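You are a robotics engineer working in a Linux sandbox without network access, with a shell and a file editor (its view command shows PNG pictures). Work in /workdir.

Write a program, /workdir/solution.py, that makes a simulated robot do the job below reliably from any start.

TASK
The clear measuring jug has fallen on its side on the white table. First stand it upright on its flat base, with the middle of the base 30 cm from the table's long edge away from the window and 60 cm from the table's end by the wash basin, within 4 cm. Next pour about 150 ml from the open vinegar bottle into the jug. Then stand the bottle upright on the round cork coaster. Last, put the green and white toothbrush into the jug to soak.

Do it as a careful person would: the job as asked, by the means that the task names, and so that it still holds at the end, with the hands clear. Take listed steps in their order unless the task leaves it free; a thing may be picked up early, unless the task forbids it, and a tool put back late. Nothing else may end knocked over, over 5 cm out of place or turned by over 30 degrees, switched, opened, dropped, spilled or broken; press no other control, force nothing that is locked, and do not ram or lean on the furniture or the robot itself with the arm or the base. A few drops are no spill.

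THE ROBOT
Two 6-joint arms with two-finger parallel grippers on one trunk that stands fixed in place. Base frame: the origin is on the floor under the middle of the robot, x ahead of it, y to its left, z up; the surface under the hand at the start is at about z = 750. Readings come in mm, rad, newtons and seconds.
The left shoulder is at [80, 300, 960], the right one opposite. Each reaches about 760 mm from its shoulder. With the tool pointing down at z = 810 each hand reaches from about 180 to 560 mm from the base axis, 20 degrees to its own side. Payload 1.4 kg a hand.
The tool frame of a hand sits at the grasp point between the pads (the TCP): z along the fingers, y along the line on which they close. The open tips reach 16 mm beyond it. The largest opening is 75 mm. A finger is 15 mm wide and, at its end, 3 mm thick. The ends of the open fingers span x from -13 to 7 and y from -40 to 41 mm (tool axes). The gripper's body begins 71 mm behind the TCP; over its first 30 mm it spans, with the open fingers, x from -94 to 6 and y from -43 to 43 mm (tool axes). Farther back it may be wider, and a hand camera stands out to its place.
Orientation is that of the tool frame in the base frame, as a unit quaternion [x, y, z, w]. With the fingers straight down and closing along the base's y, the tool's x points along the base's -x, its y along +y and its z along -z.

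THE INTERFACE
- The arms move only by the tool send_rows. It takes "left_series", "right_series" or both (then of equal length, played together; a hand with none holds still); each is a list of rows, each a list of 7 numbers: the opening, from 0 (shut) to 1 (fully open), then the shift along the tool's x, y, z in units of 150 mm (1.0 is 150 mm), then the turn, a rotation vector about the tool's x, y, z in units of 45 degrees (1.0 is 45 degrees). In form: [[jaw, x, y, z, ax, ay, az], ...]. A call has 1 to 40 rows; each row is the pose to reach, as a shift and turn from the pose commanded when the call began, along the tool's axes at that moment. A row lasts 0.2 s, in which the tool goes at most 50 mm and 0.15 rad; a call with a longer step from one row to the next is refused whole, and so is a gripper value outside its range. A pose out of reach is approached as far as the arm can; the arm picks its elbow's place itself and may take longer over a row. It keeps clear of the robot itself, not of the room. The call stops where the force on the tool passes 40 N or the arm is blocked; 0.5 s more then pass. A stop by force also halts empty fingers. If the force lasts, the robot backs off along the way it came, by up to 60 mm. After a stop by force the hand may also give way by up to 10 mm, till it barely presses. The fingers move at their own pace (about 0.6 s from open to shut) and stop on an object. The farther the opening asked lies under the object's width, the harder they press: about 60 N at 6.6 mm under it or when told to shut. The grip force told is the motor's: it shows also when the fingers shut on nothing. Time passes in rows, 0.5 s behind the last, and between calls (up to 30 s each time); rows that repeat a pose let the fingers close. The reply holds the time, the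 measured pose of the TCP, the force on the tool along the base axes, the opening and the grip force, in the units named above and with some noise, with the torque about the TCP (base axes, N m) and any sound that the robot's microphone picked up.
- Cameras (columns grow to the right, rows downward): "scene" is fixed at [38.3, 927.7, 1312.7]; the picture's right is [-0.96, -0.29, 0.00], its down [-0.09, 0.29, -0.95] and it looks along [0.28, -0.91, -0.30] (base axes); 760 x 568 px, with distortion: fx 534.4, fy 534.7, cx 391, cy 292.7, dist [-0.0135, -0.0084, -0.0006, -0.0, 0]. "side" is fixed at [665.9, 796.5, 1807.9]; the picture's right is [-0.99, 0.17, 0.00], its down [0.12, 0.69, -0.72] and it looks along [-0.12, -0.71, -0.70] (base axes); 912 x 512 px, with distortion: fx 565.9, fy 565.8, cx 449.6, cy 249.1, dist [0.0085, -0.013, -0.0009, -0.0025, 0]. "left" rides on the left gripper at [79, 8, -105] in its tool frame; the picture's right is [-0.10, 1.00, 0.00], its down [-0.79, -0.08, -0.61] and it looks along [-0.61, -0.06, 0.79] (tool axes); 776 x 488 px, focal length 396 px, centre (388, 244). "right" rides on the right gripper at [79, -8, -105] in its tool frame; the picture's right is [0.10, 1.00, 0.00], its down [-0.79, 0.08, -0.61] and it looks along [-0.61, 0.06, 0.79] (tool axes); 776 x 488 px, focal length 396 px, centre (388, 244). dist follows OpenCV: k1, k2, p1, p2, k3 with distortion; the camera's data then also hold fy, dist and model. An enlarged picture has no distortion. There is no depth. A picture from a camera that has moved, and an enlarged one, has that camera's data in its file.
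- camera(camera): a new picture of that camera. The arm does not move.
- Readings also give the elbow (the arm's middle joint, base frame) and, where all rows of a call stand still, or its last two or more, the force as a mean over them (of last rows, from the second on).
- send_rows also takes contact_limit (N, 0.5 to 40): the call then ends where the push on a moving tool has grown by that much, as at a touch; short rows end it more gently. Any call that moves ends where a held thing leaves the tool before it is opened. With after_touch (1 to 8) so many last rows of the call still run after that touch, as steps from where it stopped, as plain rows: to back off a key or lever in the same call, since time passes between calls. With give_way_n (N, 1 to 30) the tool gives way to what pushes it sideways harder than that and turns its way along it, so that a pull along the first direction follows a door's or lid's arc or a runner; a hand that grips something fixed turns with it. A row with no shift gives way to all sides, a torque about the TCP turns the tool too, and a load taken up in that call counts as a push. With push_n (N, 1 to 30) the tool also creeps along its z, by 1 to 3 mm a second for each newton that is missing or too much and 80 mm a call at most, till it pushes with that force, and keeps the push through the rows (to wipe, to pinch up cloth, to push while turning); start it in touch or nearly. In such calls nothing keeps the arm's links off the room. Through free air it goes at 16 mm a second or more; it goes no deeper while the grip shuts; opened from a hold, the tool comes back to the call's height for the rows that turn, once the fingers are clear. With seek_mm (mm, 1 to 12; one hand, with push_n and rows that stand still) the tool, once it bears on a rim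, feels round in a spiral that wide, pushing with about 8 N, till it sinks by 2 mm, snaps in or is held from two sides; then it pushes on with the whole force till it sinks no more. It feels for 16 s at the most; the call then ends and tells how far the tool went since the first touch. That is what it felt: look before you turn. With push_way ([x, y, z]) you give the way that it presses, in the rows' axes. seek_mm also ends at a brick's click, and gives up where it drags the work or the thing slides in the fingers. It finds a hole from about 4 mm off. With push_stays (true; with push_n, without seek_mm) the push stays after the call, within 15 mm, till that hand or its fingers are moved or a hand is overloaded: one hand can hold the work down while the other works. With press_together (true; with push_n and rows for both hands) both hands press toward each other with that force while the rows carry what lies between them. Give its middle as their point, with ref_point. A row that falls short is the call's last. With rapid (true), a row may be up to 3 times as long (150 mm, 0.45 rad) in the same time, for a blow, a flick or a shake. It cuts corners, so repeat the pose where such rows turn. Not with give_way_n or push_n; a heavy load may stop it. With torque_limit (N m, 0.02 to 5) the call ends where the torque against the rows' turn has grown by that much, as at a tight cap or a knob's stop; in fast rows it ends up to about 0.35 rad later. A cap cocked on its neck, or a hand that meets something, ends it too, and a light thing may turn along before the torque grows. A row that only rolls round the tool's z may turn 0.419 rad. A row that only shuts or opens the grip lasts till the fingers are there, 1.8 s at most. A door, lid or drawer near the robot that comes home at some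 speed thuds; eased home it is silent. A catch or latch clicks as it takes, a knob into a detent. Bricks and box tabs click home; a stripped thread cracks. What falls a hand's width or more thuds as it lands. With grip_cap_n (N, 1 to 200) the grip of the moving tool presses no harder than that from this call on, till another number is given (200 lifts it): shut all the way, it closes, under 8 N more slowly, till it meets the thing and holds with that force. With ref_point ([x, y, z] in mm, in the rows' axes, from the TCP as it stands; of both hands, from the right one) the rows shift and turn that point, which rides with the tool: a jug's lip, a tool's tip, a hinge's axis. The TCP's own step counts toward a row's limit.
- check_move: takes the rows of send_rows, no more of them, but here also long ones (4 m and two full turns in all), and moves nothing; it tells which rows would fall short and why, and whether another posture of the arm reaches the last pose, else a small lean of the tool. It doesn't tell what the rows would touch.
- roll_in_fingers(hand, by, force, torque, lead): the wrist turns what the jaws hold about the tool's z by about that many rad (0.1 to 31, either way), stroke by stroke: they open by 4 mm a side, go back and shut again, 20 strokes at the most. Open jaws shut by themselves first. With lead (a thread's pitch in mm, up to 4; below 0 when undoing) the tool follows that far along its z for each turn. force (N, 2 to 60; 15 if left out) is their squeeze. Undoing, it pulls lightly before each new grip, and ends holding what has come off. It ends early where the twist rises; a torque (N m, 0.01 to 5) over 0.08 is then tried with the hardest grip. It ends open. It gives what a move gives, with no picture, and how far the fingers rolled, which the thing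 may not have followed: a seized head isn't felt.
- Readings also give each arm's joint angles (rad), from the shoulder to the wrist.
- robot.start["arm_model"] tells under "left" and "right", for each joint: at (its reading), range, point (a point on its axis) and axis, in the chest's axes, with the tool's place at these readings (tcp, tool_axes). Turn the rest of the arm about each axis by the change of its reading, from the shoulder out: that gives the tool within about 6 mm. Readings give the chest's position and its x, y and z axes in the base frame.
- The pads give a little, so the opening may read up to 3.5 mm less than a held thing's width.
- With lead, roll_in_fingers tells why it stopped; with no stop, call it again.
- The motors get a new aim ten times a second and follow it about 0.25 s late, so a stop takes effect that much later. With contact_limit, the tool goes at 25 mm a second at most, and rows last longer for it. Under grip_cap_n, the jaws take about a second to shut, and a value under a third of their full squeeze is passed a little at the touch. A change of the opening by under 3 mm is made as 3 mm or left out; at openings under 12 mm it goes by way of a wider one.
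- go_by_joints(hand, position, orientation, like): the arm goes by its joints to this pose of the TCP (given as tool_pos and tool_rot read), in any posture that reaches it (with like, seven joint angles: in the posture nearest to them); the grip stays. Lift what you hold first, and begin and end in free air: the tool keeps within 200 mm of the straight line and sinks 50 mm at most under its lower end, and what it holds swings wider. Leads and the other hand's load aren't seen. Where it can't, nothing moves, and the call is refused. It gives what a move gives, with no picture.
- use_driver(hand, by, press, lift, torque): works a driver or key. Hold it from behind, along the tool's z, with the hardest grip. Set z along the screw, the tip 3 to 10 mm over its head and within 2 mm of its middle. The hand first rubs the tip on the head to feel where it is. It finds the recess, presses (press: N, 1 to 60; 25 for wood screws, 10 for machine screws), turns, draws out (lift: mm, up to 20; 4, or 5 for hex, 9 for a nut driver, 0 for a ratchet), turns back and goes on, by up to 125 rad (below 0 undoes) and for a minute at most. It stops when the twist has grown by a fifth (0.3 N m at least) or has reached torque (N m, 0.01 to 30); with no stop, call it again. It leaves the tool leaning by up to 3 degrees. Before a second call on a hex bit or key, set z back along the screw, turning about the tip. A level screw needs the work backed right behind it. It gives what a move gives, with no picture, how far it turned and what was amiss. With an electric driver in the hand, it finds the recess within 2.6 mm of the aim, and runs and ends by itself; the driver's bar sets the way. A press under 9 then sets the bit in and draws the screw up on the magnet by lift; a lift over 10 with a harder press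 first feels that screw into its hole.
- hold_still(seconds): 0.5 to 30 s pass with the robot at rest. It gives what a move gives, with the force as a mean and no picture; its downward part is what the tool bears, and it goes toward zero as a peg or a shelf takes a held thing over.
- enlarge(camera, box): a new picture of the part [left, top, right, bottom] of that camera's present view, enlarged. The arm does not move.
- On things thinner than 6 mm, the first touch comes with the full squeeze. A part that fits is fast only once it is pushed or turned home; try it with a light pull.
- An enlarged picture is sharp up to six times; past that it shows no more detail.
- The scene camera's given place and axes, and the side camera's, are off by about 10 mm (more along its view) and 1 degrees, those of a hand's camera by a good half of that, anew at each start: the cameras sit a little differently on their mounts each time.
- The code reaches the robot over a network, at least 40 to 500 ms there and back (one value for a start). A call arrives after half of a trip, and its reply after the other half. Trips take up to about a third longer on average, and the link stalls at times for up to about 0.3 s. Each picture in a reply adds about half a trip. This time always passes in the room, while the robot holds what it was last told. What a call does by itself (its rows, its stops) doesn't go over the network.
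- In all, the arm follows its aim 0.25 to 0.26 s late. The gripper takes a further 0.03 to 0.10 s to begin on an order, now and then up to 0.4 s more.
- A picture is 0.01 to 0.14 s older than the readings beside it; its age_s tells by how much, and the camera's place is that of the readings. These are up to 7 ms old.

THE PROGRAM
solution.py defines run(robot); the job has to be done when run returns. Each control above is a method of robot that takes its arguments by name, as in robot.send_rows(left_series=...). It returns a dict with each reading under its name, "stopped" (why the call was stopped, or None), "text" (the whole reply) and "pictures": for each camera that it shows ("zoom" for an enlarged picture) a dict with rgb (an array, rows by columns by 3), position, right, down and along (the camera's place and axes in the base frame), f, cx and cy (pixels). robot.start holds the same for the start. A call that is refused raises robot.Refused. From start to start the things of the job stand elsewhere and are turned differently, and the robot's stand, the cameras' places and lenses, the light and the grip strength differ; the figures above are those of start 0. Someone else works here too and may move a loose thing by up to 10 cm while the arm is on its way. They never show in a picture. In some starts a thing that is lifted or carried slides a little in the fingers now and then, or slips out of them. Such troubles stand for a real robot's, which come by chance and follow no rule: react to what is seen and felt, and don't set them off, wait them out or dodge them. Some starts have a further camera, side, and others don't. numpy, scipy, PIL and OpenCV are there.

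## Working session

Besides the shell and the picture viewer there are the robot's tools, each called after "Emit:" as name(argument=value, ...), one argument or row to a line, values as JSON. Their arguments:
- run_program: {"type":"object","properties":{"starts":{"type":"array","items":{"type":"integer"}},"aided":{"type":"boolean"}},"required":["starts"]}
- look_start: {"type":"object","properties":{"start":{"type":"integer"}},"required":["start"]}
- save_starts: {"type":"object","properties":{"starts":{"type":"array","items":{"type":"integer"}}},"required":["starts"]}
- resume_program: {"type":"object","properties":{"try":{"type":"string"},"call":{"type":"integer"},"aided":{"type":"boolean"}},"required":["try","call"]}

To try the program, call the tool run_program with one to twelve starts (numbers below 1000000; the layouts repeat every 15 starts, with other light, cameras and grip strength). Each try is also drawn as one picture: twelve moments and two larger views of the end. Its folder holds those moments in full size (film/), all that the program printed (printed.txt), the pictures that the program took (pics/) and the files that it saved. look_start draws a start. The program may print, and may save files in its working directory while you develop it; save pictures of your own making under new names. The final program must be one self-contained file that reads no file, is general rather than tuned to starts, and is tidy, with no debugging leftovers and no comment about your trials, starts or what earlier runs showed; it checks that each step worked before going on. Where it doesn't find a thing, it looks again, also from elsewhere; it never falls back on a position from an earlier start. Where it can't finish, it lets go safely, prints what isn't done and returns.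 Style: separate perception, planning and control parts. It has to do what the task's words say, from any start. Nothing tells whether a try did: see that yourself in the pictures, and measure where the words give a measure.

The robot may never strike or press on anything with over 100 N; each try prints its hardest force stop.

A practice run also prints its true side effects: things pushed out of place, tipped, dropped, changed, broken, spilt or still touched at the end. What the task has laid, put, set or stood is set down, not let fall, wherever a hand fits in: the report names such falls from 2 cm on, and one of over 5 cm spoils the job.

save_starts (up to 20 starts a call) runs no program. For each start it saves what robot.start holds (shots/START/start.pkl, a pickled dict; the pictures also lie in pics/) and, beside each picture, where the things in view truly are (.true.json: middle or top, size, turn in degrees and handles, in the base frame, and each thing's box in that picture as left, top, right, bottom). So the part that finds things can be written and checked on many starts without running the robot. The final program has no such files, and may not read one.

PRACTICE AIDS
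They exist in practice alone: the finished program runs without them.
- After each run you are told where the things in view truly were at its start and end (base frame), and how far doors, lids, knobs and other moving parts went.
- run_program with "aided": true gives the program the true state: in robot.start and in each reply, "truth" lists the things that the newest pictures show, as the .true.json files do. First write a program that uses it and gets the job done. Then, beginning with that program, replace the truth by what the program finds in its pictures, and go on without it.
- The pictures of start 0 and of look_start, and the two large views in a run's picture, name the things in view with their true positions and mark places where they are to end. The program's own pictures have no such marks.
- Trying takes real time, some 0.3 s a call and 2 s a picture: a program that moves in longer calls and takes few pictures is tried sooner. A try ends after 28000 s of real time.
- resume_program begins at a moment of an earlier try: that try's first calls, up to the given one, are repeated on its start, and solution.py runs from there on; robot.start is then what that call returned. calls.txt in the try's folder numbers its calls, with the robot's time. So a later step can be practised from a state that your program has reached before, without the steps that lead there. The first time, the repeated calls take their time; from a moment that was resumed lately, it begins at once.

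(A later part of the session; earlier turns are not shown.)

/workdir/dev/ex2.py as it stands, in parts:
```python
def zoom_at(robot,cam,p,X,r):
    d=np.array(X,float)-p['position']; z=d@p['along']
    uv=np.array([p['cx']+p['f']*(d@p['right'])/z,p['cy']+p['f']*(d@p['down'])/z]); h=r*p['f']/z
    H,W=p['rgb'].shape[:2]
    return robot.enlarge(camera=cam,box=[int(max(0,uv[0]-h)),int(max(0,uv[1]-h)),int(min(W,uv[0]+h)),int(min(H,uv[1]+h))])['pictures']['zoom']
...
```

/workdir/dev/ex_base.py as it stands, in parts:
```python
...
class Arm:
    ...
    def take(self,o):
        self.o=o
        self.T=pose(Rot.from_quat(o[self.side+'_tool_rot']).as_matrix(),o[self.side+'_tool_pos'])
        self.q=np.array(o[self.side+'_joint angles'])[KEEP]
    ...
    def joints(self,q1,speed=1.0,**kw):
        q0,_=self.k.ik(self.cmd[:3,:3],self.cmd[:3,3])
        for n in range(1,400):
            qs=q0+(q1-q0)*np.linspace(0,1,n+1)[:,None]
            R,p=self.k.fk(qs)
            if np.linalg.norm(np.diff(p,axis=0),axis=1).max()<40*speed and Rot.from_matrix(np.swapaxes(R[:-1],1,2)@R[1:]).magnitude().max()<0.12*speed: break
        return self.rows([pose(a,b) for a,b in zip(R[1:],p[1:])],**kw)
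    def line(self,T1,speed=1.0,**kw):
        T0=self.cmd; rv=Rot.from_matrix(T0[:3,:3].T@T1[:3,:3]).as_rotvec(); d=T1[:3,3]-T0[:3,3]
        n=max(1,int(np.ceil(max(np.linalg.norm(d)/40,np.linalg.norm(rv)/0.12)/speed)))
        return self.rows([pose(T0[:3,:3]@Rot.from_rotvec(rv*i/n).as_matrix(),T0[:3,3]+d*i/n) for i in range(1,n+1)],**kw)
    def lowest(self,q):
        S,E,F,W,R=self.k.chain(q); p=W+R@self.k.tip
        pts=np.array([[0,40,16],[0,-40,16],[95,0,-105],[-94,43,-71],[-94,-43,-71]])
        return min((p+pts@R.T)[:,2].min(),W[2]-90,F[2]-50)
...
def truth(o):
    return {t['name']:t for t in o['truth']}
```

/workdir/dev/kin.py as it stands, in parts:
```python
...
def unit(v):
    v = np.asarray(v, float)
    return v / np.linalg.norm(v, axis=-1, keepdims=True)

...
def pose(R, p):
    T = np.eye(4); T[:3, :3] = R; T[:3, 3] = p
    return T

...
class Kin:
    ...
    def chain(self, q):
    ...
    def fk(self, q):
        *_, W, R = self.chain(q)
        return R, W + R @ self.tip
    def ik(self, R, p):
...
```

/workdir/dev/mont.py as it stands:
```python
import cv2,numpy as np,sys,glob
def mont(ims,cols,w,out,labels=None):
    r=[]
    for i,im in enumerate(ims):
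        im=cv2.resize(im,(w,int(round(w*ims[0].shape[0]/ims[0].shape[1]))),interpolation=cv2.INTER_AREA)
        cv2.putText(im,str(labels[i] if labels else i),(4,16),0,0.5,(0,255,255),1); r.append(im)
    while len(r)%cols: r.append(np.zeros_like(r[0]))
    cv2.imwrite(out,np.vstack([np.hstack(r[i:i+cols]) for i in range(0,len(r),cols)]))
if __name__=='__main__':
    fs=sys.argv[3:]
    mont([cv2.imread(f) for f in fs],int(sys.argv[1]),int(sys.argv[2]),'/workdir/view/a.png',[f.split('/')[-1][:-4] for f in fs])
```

View /workdir/view/a.png

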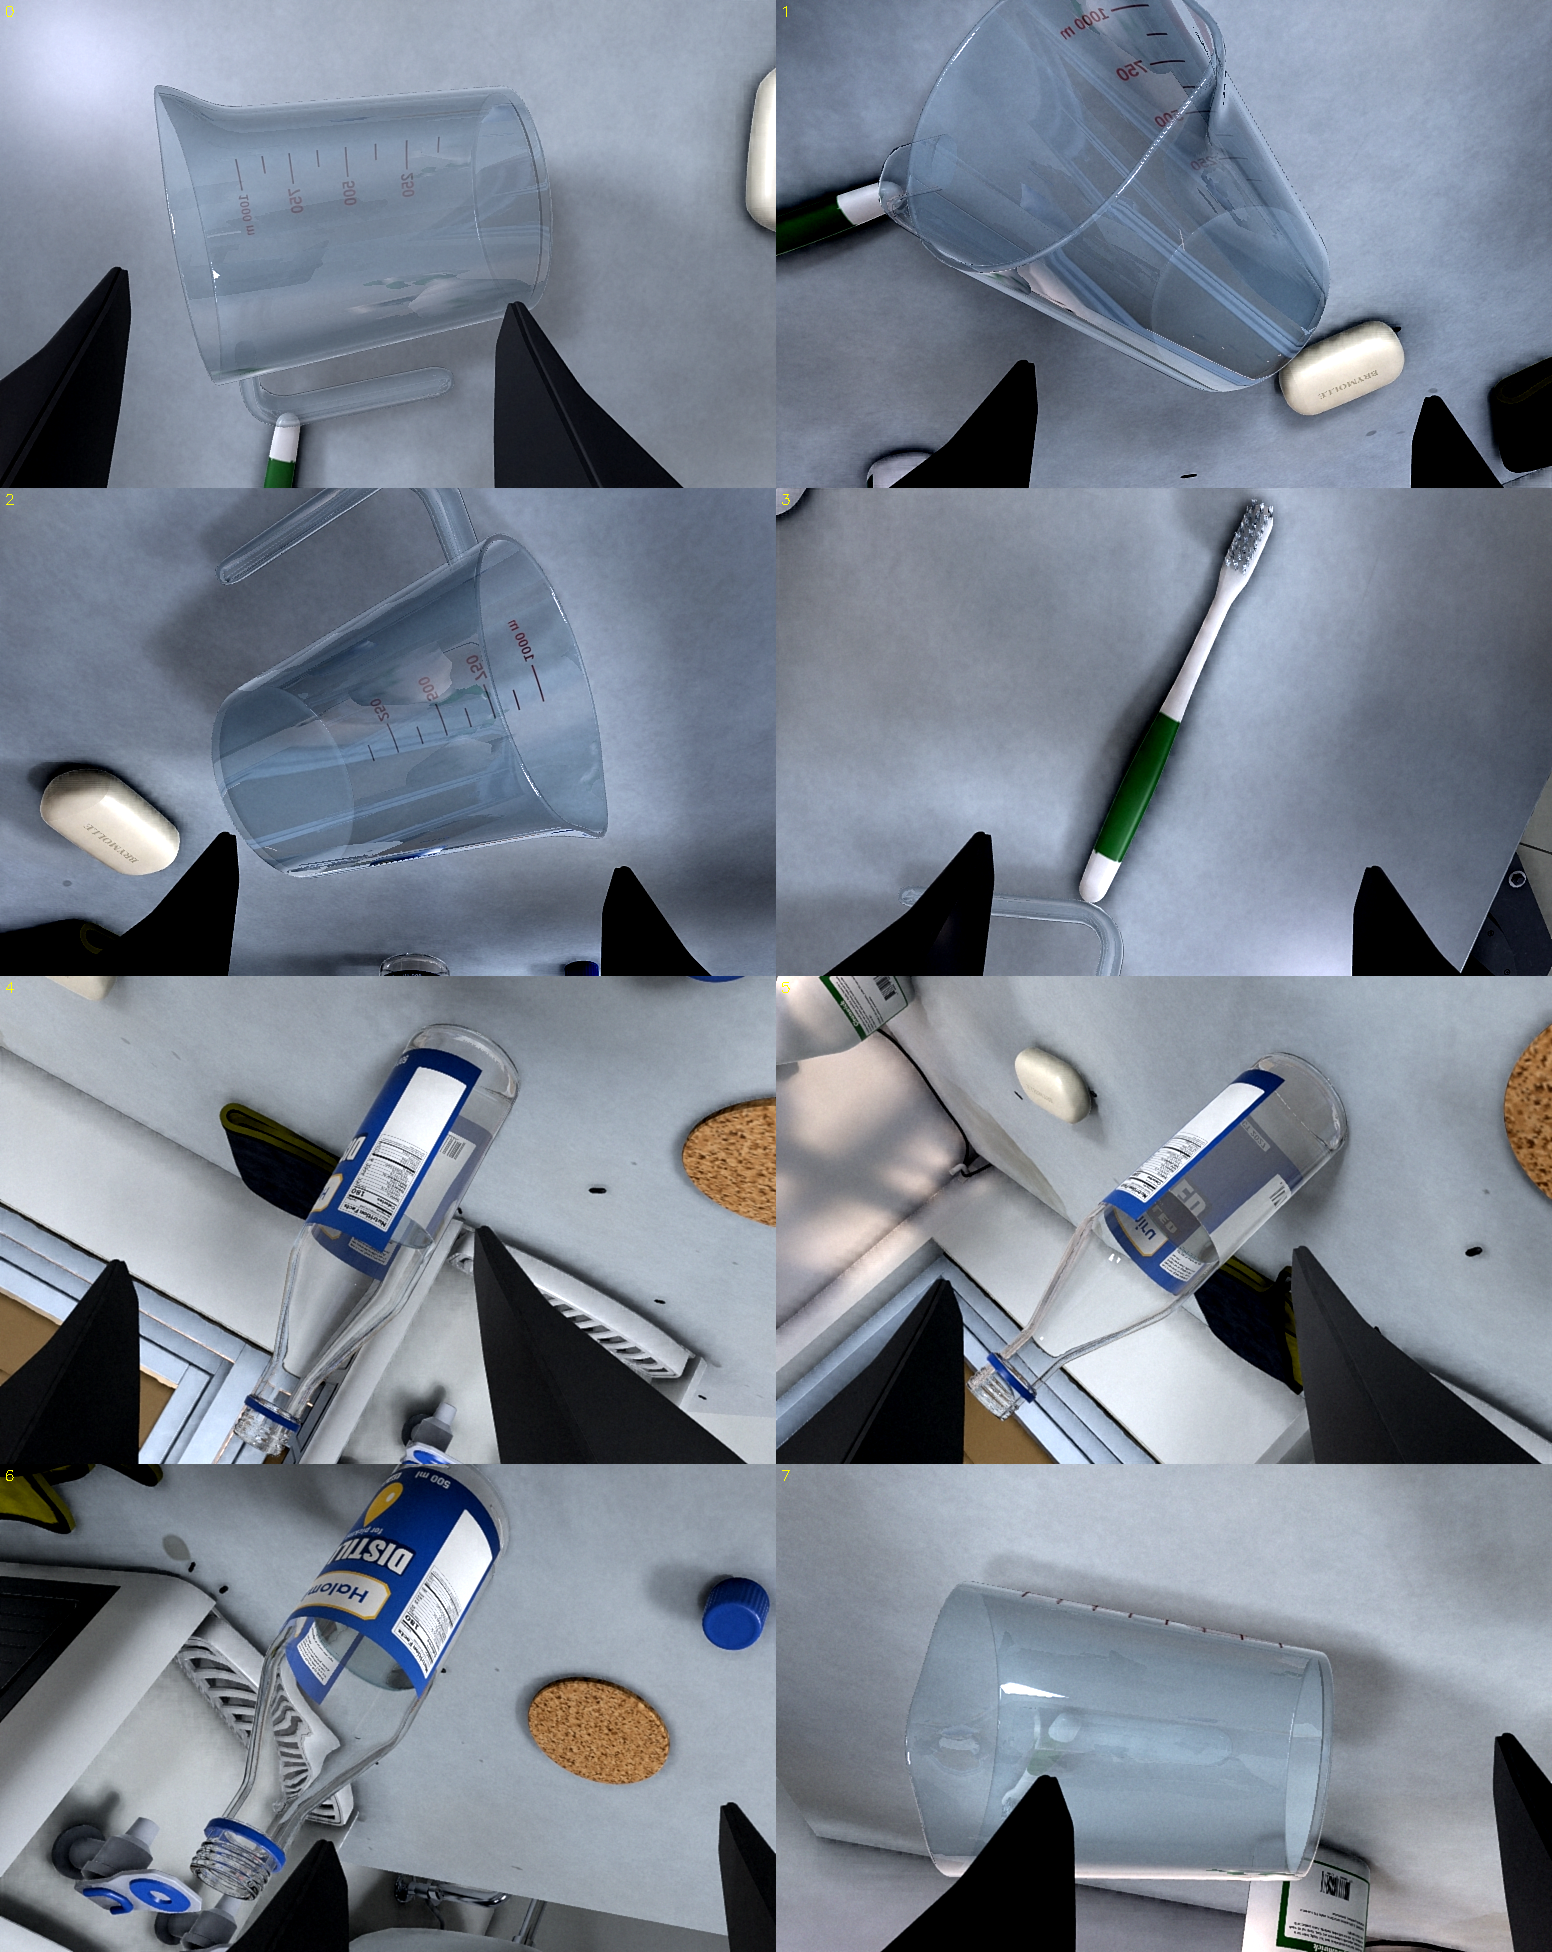

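```bash
cd /workdir; sed -n '1,5p' dev/ex2.py > dev/ex3.py; cat >> dev/ex3.py <<'E'
def run(robot):
    rng=np.random.default_rng(1)
    log=[]; T=truth(robot.start)
    arms={s:Arm(robot,s) for s in('left','right')}
    for s,a in arms.items():
        U=a.cmd.copy(); U[2,3]+=100; U[0,3]-=10; a.line(U)
        a.joints(np.array([0,0.0,1.0,1.3,1.57,0]))
    a=arms['left']; p=robot.start['pictures']['scene']
    for ax,sg,jaw in ((1,1,1),(0,1,1),(0,1,0.0),(2,1,1)):
        best=None
        for k in range(20000):
            q=rng.uniform(a.k.lo,a.k.hi); R,P=a.k.fk(q)
            if P[2]<1050 or P[0]<250 or P[0]>560 or abs(P[1]-300)>250: continue
            v=unit(p['position']-P); sc=R[:,ax]@v*sg
            if sc>0.9 and a.lowest(q)>1020 and (best is None or sc>best[0]): best=(sc,q)
        q=best[1]; R,P=a.k.fk(q); v=unit(p['position']-P)*sg; w=np.cross(R[:,ax],v); R=Rot.from_rotvec(w).as_matrix()@R
        q2,m=a.k.ik(R,P); print(best,m)
        if m>0: q=q2
        a.joints(np.array([0,0.0,1.0,0.6,1.57,0]),jaw=jaw)
        o=a.joints(q); o=robot.hold_still(seconds=0.5); a.take(o)
        z=zoom_at(robot,'scene',p,(a.T@[-20,0,-100,1])[:3],190)
        log.append(dict(T=a.T,zoom=z,ax=ax))
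    pickle.dump(dict(log=log,start=robot.start),open('log.pkl','wb'))
E
cat dev/kin.py dev/ex_base.py dev/ex3.py > solution.py
```

```text
(no output)
```

Emit:
run_program(
  starts=[2],
  aided=true,
)

```text
start 2: the program ran to its end; ended at 69 s after 20 calls; force stops 0; side effects: none; picture: runs/005_start2/film.png
truly, at the start (base frame, mm): measuring jug middle [423.0, -133.0, 798.0], turned -81.0 degrees; white table top [720.0, -90.0, 750.0], turned -90.0 degrees; vinegar bottle middle [527.0, 193.0, 866.0], turned 83.0 degrees; coaster middle [482.0, 493.0, 753.0], turned -82.0 degrees; old toothbrush middle [288.0, -209.0, 758.0], turned -63.0 degrees; lid middle [330.0, 323.0, 759.0], turned -90.0 degrees; spray bottle trigger middle [480.0, -305.0, 975.0], turned to -0.0 degrees (shut 0.0, open 20.0); spray bottle middle [515.0, -317.0, 885.0], turned -20.0 degrees; dry dropping middle [611.0, 328.0, 752.0], turned -35.0 degrees; blue cold water paddle middle [750.0, 348.0, 950.0], turned to -0.0 degrees (shut 0.0, open 20.0); red hot water paddle middle [754.0, 451.0, 950.0], turned to -0.0 degrees (shut 0.0, open 20.0); drip tray grille middle [782.0, 402.0, 778.0], turned -92.0 degrees; drip tray middle [782.0, 402.0, 768.0], turned -92.0 degrees; bar of soap middle [649.0, -70.0, 765.0], turned -90.0 degrees
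truly, at the end (base frame, mm): measuring jug middle [423.0, -133.0, 798.0], turned -81.0 degrees; white table top [720.0, -90.0, 750.0], turned -90.0 degrees; vinegar bottle middle [527.0, 193.0, 866.0], turned 83.0 degrees; coaster middle [482.0, 493.0, 753.0], turned -82.0 degrees; old toothbrush middle [288.0, -209.0, 758.0], turned -63.0 degrees; spray bottle trigger middle [480.0, -305.0, 975.0], turned to -0.0 degrees (shut 0.0, open 20.0); spray bottle middle [515.0, -317.0, 885.0], turned -20.0 degrees
truly, parts that move: spray bottle trigger turns from 0 (shut) to 20 (open) degrees: -0 at the start, -0 to -0 on the way, -0 at the end; blue cold water paddle turns from 0 (shut) to 20 (open) degrees: -0 at the start, -0 to -0 on the way, -0 at the end; red hot water paddle turns from 0 (shut) to 20 (open) degrees: -0 at the start, -0 to -0 on the way, -0 at the end
(np.float64(0.9993588373018353), array([-0.22045366,  0.43772327,  0.5266523 , -0.33368252,  1.56512822,
       -0.04790281])) 0.13521101900190827
(np.float64(0.9989974756638168), array([ 0.33356263, -0.39438317,  2.1984468 , -0.17335677,  2.08621107,
       -1.89462872])) 0.12786521682509155
(np.float64(0.9980928980115181), array([ 0.81881427, -0.3417649 ,  1.62454502,  1.21407536,  2.37735916,
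       -1.19209337])) 0.3129186306162326
(np.float64(0.9993339089177282), array([-0.23457634,  0.0776681 ,  1.40437222, -0.95594018,  2.7997582 ,
       -1.37111831])) 0.3306053141510037
```

```bash
cd /workdir; python3 - <<'E'
import cv2,glob,numpy as np,sys,pickle
sys.path.insert(0,'dev'); from mont import mont
D=pickle.load(open(sorted(glob.glob('runs/*_start2/log.pkl'))[-1],'rb'))
ims=[]
for e in D['log']:
    p=e['zoom']; ax=e['ax']; T=e['T']
    A,B=np.meshgrid(np.arange(-170,170,0.5),np.arange(-260,60,0.5) if ax<2 else np.arange(-160,160,0.5))
    P={1:(A,0*A,B),0:(0*A-10,A,B),2:(A,B,0*A-70)}[ax]
    d=np.stack(P,-1)@T[:3,:3].T+T[:3,3]-p['position']; z=d@p['along']
    im=cv2.remap(p['rgb'][:,:,::-1].copy(),(p['cx']+p['f']*(d@p['right'])/z).astype(np.float32),(p['cy']+p['f']*(d@p['down'])/z).astype(np.float32),1)
    im=((im/255.)**0.55*255).astype(np.uint8)
    for v in range(-160,170,20):
        x=int((v+170)*2); im[::3,x]=(0,0,255) if v==0 else (0,200,0); cv2.putText(im,str(v),(x-12,635),0,0.35,(0,255,255))
    for v in range(int(B[0,0]),int(B[-1,0]),20):
        y=int((v-B[0,0])*2); im[y,::3]=(0,0,255) if v==0 else (0,200,0); cv2.putText(im,str(v),(0,y+4),0,0.35,(0,255,255))
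    ims.append(im)
mont(ims,2,680,'view/a.png')
E
```

```text
(no output)
```

View /workdir/view/a.png

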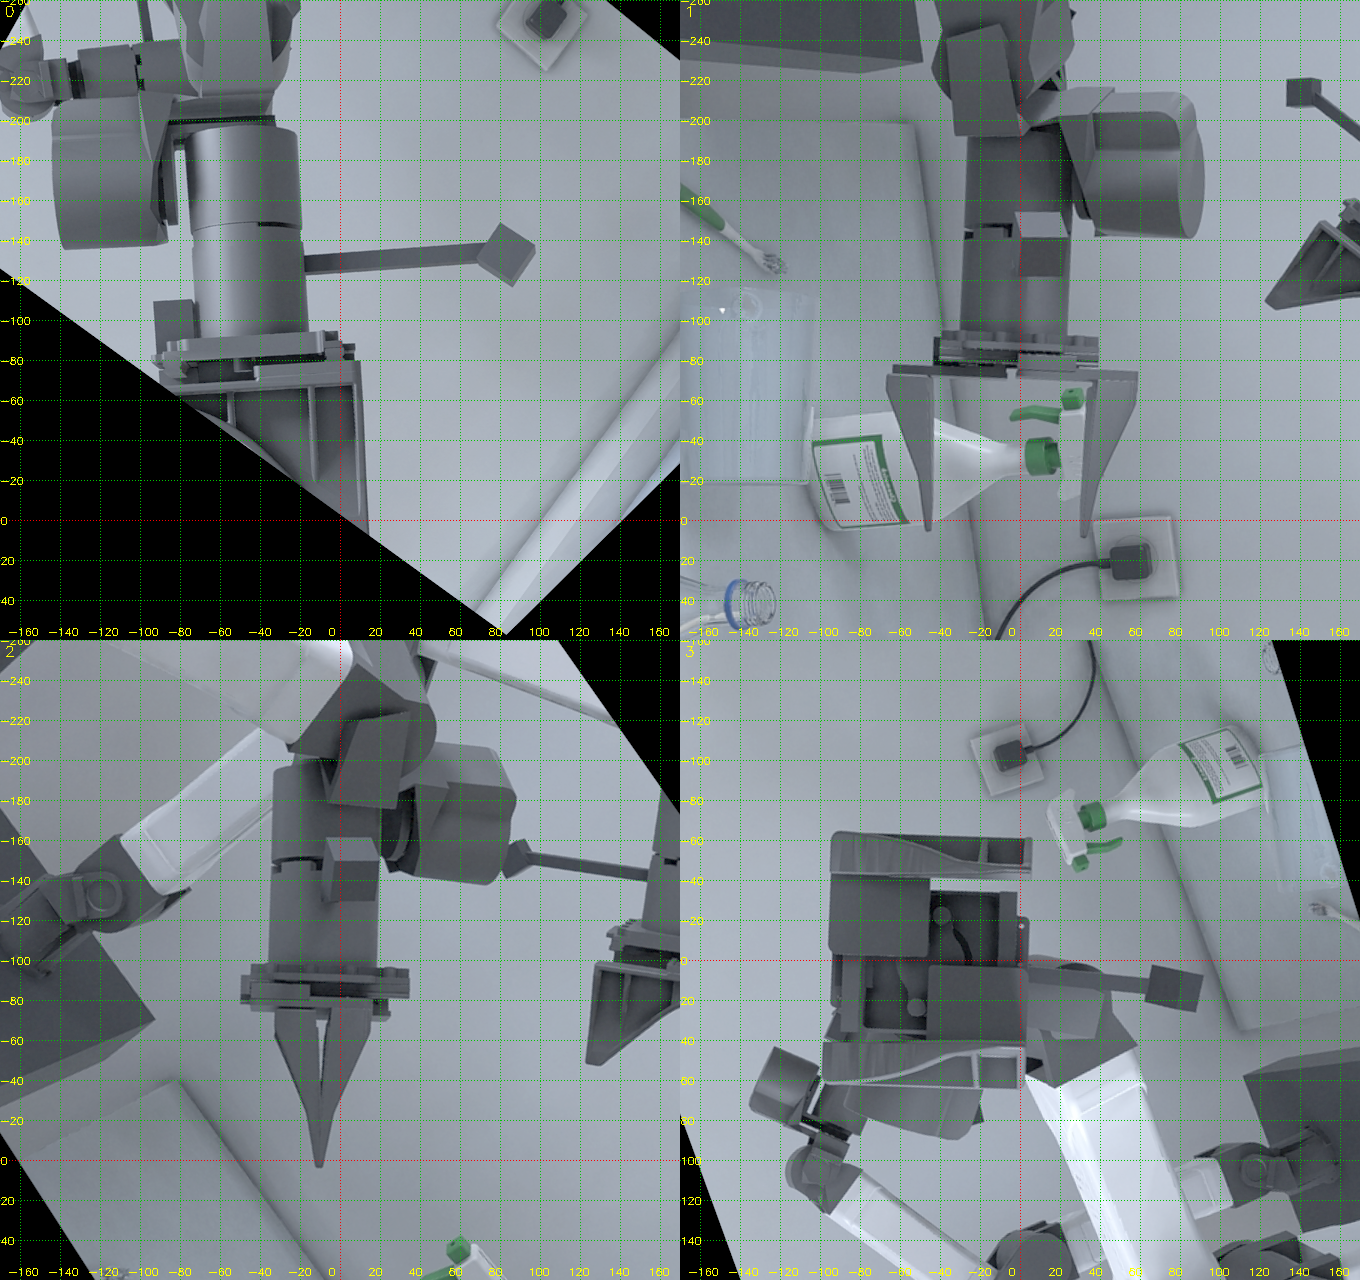

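```bash
cd /workdir; cat > dev/t1.py <<'E'
import sys; sys.path.insert(0,'/workdir/dev')
from kin import *
import pickle
np.set_printoptions(precision=1,suppress=True,linewidth=200)
d=pickle.load(open('shots/2/start.pkl','rb'))
def ray(p,uv): return unit(p['along']+p['right']*(uv[0]-p['cx'])/p['f']+p['down']*(uv[1]-p['cy'])/p['f'])
def tri(l):
    A=0;b=0
    for p,uv in l:
        r=ray(p,uv); M=np.eye(3)-np.outer(r,r); A=A+M; b=b+M@p['position']
    return np.linalg.solve(A,b)
a,b=d['pictures']['scene'],d['pictures']['side']
for u,v in(((530,437),(642,360)),((670,447),(733,338)),((501,243),(523,122)),((532,459),(636,376))): print(tri([(a,u),(b,v)]))
k=Kin(d['arm_model']['left'],np.array(d['chest position']))
def tool(az,pitch,up):
    z=np.stack([np.cos(az)*np.cos(pitch),np.sin(az)*np.cos(pitch),-np.sin(pitch)+0*az],-1)
    y=np.stack([-np.sin(az),np.cos(az),0*az],-1)*(-1 if up else 1)
    return np.stack([np.cross(y,z),y,z],-1)
az=np.radians(np.arange(-180,180,5.))
for pitch,up in((0,0),(18,0),(30,1)):
    print('pitch',pitch,'up',up)
    for x in range(250,651,50):
        row=[]
        for y in range(0,551,50):
            R=tool(az,np.radians(pitch),up); p=np.array([x,y,860.])
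            q,m=k.ik(R,p); S,E,F,W,_=k.chain(q)
            ok=(m>0.08)
            for P,r in((F,50),(W,45),(p+R@[75,0,-122],25),(p+R@[-44,0,-80],55)):
                ok&=~((P[:,0]<160+r)&(abs(P[:,1])<450+r)&(P[:,2]<850+r))
                ok&=np.hypot(P[:,0]-70,P[:,1]-300)>60+r
            row.append(('%4d:%4d'%(np.degrees(az[ok].min()),np.degrees(az[ok].max()))+'/%2d'%ok.sum()) if ok.any() else '     -      ')
        print(x,' '.join(row))
E
python3 dev/t1.py
```

```text
[155.3 433.7 868.2]
[-92.1 414.6 848.5]
[ 125.  -531.2  811.8]
[148.5 430.4 803.1]
pitch 0 up 0
250      -            -            -            -            -            -            -            -            -            -            -            -      
300      -            -            -            -            -            -            -            -            -            -            -            -      
350      -            -            -            -            -            -            -            -            -            -            -            -      
400 -100:  20/ 4      -            -            -            -            -            -            -            -            -            -            -      
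450 -100:  25/10  -95:  25/ 5  -85:  29/ 2      -            -            -            -            -            -            -        -29:  85/ 2  -25:  95/ 5
500  -95:  29/20  -90:  29/12  -85:  35/ 8  -80:  40/ 6  -70:  45/ 3  -65:  55/ 3  -59:  59/ 2  -55:  65/ 3  -45:  70/ 3  -40:  80/ 6  -35:  85/ 8  -29:  90/12
550  -95:  35/27  -90:  35/26  -85:  40/19  -80:  45/14  -75:  50/12  -65:  55/10  -59:  59/10  -55:  65/10  -50:  75/12  -45:  80/14  -40:  85/18  -35:  90/26
600  -95:  35/27  -90:  40/27  -85:  45/27  -80:  50/27  -75:  55/27  -70:  59/27  -65:  65/26  -59:  70/27  -55:  75/27  -50:  80/27  -45:  85/27  -40:  90/27
650  -85:  35/25  -90:  45/28  -85:  45/27  -80:  50/27  -75:  55/27  -70:  59/27  -65:  65/27  -59:  70/27  -55:  75/27  -50:  80/27  -45:  85/27  -45:  90/28
pitch 18 up 0
250 -130: -65/14 -119: -80/ 9 -110: -85/ 6  -95: -80/ 4  -80: -70/ 3  -65: -65/ 1      -         65:  65/ 1   70:  80/ 3  -20:  95/ 6  -14: 110/12  -14: 119/18
300 -125: -35/19 -115: -35/17 -110: -65/10  -95:  35/ 7  -85:  40/ 7  -70:  50/ 8  -59:  59/ 8  -50:  70/ 8  -40:  85/ 7  -35:  95/11  -29: 110/19  -25: 115/29
350 -119:  29/31 -115:  29/30 -105:  35/29  -95:  40/22  -85:  50/17  -75:  55/14  -65:  65/14  -55:  75/14  -50:  85/17  -40:  95/22  -35: 105/29  -29: 115/30
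400 -119:  35/32 -110:  40/31 -105:  45/31  -95:  50/30  -90:  55/30  -80:  59/29  -70:  70/29  -59:  80/29  -55:  90/30  -50:  95/30  -45: 105/31  -40: 110/31
450 -115:  40/32 -110:  45/32 -105:  50/32  -95:  55/31  -90:  59/31  -80:  65/30  -75:  75/31  -65:  80/30  -59:  90/31  -55:  95/31  -50: 105/32  -45: 110/32
500 -110:  40/31 -105:  45/31 -100:  50/31  -95:  59/32  -90:  65/32  -85:  70/32  -75:  75/31  -70:  85/32  -65:  90/32  -59:  95/32  -50: 100/31  -45: 105/31
550 -100:  35/28 -100:  45/30  -95:  50/30  -90:  59/31  -90:  65/32  -80:  70/31  -75:  75/31  -70:  80/31  -65:  90/32  -59:  90/31  -50:  95/30  -45: 100/30
600  -90:  35/26  -90:  40/27  -90:  50/29  -85:  55/29  -85:  59/30  -80:  70/31  -75:  75/31  -70:  80/31  -59:  85/30  -55:  85/29  -50:  90/29  -40:  90/27
650  -80:  25/22  -80:  35/24  -80:  40/25  -80:  50/27  -75:  55/27  -70:  59/27  -65:  65/27  -59:  70/27  -55:  75/27  -50:  80/27  -40:  80/25  -35:  80/24
pitch 30 up 1
250 -150:-110/ 9 -150:-100/11 -150: -90/13 -150:  70/17 -145:  90/21 -135: 105/22 -125: 125/24 -105: 135/22  -90: 145/21  -70: 150/23  -55: 150/24  -45: 150/22
300 -140:  40/12 -140:  50/15 -140:  59/19 -135:  70/23 -130:  85/27 -119:  95/30 -110: 110/30  -95: 119/30  -85: 130/27  -70: 135/23  -59: 140/22  -50: 140/19
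350 -135:  40/14 -130:  50/16 -130:  59/19 -125:  70/20 -119:  80/23 -110:  90/24 -100: 100/24  -90: 110/24  -80: 119/23  -70: 125/20  -59: 130/19  -50: 130/16
400 -125:  40/11 -125:  50/14 -119:  59/16 -115:  70/17 -110:  75/18 -105:  85/19  -95:  95/20  -85: 105/19  -75: 110/18  -70: 115/17  -59: 119/16  -50: 125/14
450 -115:  40/ 8 -115:  50/12 -110:  59/13 -110:  65/14 -105:  75/16  -95:  80/14  -90:  90/16  -80:  95/14  -75: 105/16  -65: 110/14  -59: 110/13  -50: 115/12
500 -110:  40/ 7 -110:  50/10 -105:  55/10 -100:  65/11  -95:  70/12  -90:  80/13  -85:  85/12  -80:  90/13  -70:  95/12  -65: 100/11  -55: 105/10  -50: 110/10
550 -100:  35/ 4 -100:  45/ 6  -95:  55/ 7  -95:  59/ 8  -90:  65/ 8  -85:  75/10  -80:  80/10  -75:  85/10  -65:  90/ 8  -59:  95/ 8  -55:  95/ 7  -45: 100/ 6
600      -        -90:  40/ 2  -85:  45/ 2  -85:  55/ 4  -80:  59/ 4  -80:  70/ 6  -75:  75/ 6  -70:  80/ 6  -59:  80/ 4  -55:  85/ 4  -45:  85/ 2  -40:  90/ 2
650      -            -            -            -        -75:  55/ 2  -70:  59/ 2  -65:  65/ 2  -59:  70/ 2  -55:  75/ 2      -            -            -      
```

```bash
cd /workdir; cat > dev/fitjug.py <<'E'
import sys; sys.path.insert(0,'/workdir/dev')
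from kin import *
import pickle
from scipy.optimize import minimize
from scipy.ndimage import map_coordinates
from mont import mont
np.set_printoptions(precision=2,suppress=True,linewidth=200)
D=pickle.load(open('runs/004_start11/log.pkl','rb')); s=D['start']
def C0(p): 
    R=Rot.from_matrix(np.array([p['right'],p['down'],p['along']]).T).as_matrix(); return pose(R,p['position'])
def ex(v): return pose(Rot.from_rotvec(v[:3]).as_matrix(),v[3:])
def proj(C,p,P):
    d=(P-C[:3,3])@C[:3,:3]; return np.stack([p['cx']+p['f']*d[...,0]/d[...,2],p['cy']+p['f']*d[...,1]/d[...,2]],-1)
def field(rgb):
    g=cv2.GaussianBlur(np.log(rgb.astype(np.float32).mean(2)+4),(0,0),0.8)
    gx,gy=cv2.Sobel(g,cv2.CV_32F,1,0),cv2.Sobel(g,cv2.CV_32F,0,1)
    b=lambda a:cv2.GaussianBlur(a,(0,0),1.0); a,c,d=b(gx*gx),b(gy*gy),b(gx*gy); k=6*np.median(a+c)
    return np.stack([a-c,2*d])/(a+c+k)
def curves(sh,cam):
    rb,rt,sp,sw,hx,hz0,hz1,hw,zb=sh; H=145; out=[]
    t=np.linspace(0,2*np.pi,120)
    r=rt+sp*np.exp(-((t-np.pi)/sw)**2); out.append(np.c_[r*np.cos(t),r*np.sin(t),H+0*t])
    out.append(np.c_[rb*np.cos(t),rb*np.sin(t),zb+0*t])
    az=np.arctan2(cam[1],cam[0]); k=(rt-rb)/H; d=np.arccos((rb+k*cam[2])/np.hypot(*cam[:2])); z=np.linspace(6,118,50)
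    for a in(az+d,az-d): out.append(np.c_[(rb+k*z)*np.cos(a),(rb+k*z)*np.sin(a),z])
    z=np.linspace(hz0,110,25); c=np.c_[hx+(z-110)*hz1,0*z,z]; n=unit(np.cross(c-cam,[0,0,1.]))
    e=np.array([hw,10.5,1]); off=n*e*e/np.linalg.norm(n*e,axis=1)[:,None]
    out+= [c+off,c-off]
    return out
idx=[0,1,2,7]; F=[field(D['log'][i]['zoom']['rgb']) for i in idx]
ax=unit([-np.cos(np.radians(9)),-np.sin(np.radians(9)),0.07]); hd=np.array([5,-73,-35.]); hd=unit(hd-ax*(hd@ax))
J=pose(np.c_[hd,np.cross(ax,hd),ax],np.array([473,-83,798.])-14*hd-72.5*ax)
def cam(i,v):
    p=D['log'][idx[i]]['zoom']; C=np.linalg.inv(J)@C0(p)
    M=pose(np.eye(3),[0,0,72.]); return M@ex(v*[.01,.01,.01,1,1,1])@np.linalg.inv(M)@C,p
def score(sh,i,v,Fi):
    C,p=cam(i,v); s=0
    for c in curves(sh,C[:3,3]):
        u=proj(C,p,c); m=(u[1:]+u[:-1])/2; t=np.diff(u,axis=0); th=2*np.arctan2(t[:,1],t[:,0])
        s+=-(map_coordinates(Fi[0],m.T[::-1],order=1)*np.cos(th)+map_coordinates(Fi[1],m.T[::-1],order=1)*np.sin(th)).sum()
    return s
sh=np.array([50,60,12,0.3,93,30,0.1,6,2.]); V=np.zeros((4,6)); rng=np.random.default_rng(0)
for b in(8,4,2,1,0.5,0.5):
    Fb=[np.array([cv2.GaussianBlur(a,(0,0),b) for a in f]) for f in F]
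    for i in range(4):
        st=[V[i]]+([np.r_[rng.normal(0,3,3),rng.normal(0,12,3)] for _ in range(10)] if b==8 else [])
        V[i]=min((minimize(lambda v:-score(sh,i,v,Fb[i])+0.02*(v**2).sum()*(b>3),x,method='Powell',options=dict(xtol=.05,ftol=1e-3)) if 0 else minimize(lambda v:-score(sh,i,v,Fb[i])+0.01*(v**2).sum()*(b>3),x,method='BFGS',options=dict(eps=0.05,maxiter=30)) for x in st),key=lambda r:r.fun).x
    if b<=2:
        sc=np.array([1,1,1,.03,1,0,.02,1,1])
        r=minimize(lambda x:-sum(score(sh+x[:9]*sc,i,V[i]+x[9+6*i:15+6*i],Fb[i]) for i in range(4)),np.zeros(33),method='BFGS',options=dict(eps=0.03,maxiter=25))
        sh=sh+r.x[:9]*sc; V=V+r.x[9:].reshape(4,6); print(b,r.fun,sh)
print(V)
ims=[]
for i in range(4):
    C,p=cam(i,V[i]); a=p['rgb'][:,:,::-1].astype(float); lo,hi=np.percentile(a,[8,99.7]); im=np.clip((a-lo*0.7)/(hi-lo*0.7)*255,0,255).astype(np.uint8).copy()
    for c in curves(sh,C[:3,3]):
        for u in proj(C,p,c)[::2]: cv2.circle(im,tuple(int(round(x)) for x in u),1,(0,255,255),-1)
    ims.append(im)
mont(ims,2,776,'view/a.png')
pickle.dump([cam(i,V[i]) for i in range(4)],open('dev/jugcams.pkl','wb'))
E
time python3 dev/fitjug.py
```

```text
2 -800.2686312621294 [48.88 59.83 11.87  0.31 93.4  30.    0.08  7.66  1.4 ]
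1 -876.5420681771152 [48.9  59.83 11.88  0.31 93.34 30.    0.08  7.62  1.42]
0.5 -909.9344546185785 [48.84 59.83 11.89  0.31 93.28 30.    0.08  7.56  1.45]
0.5 -910.0878378780519 [48.84 59.83 11.89  0.31 93.28 30.    0.08  7.56  1.45]
[[  6.48  -0.48  19.45  -8.9    8.87 -15.07]
 [  2.    -1.82  -2.67 -17.62   0.43  -3.  ]
 [  4.65  -1.02   1.03  -6.81   9.95  -0.9 ]
 [  3.44  -5.29  -3.21  -0.87 -18.35  -9.31]]
real	2m56.109s
user	2m54.001s
sys	0m0.549s
```

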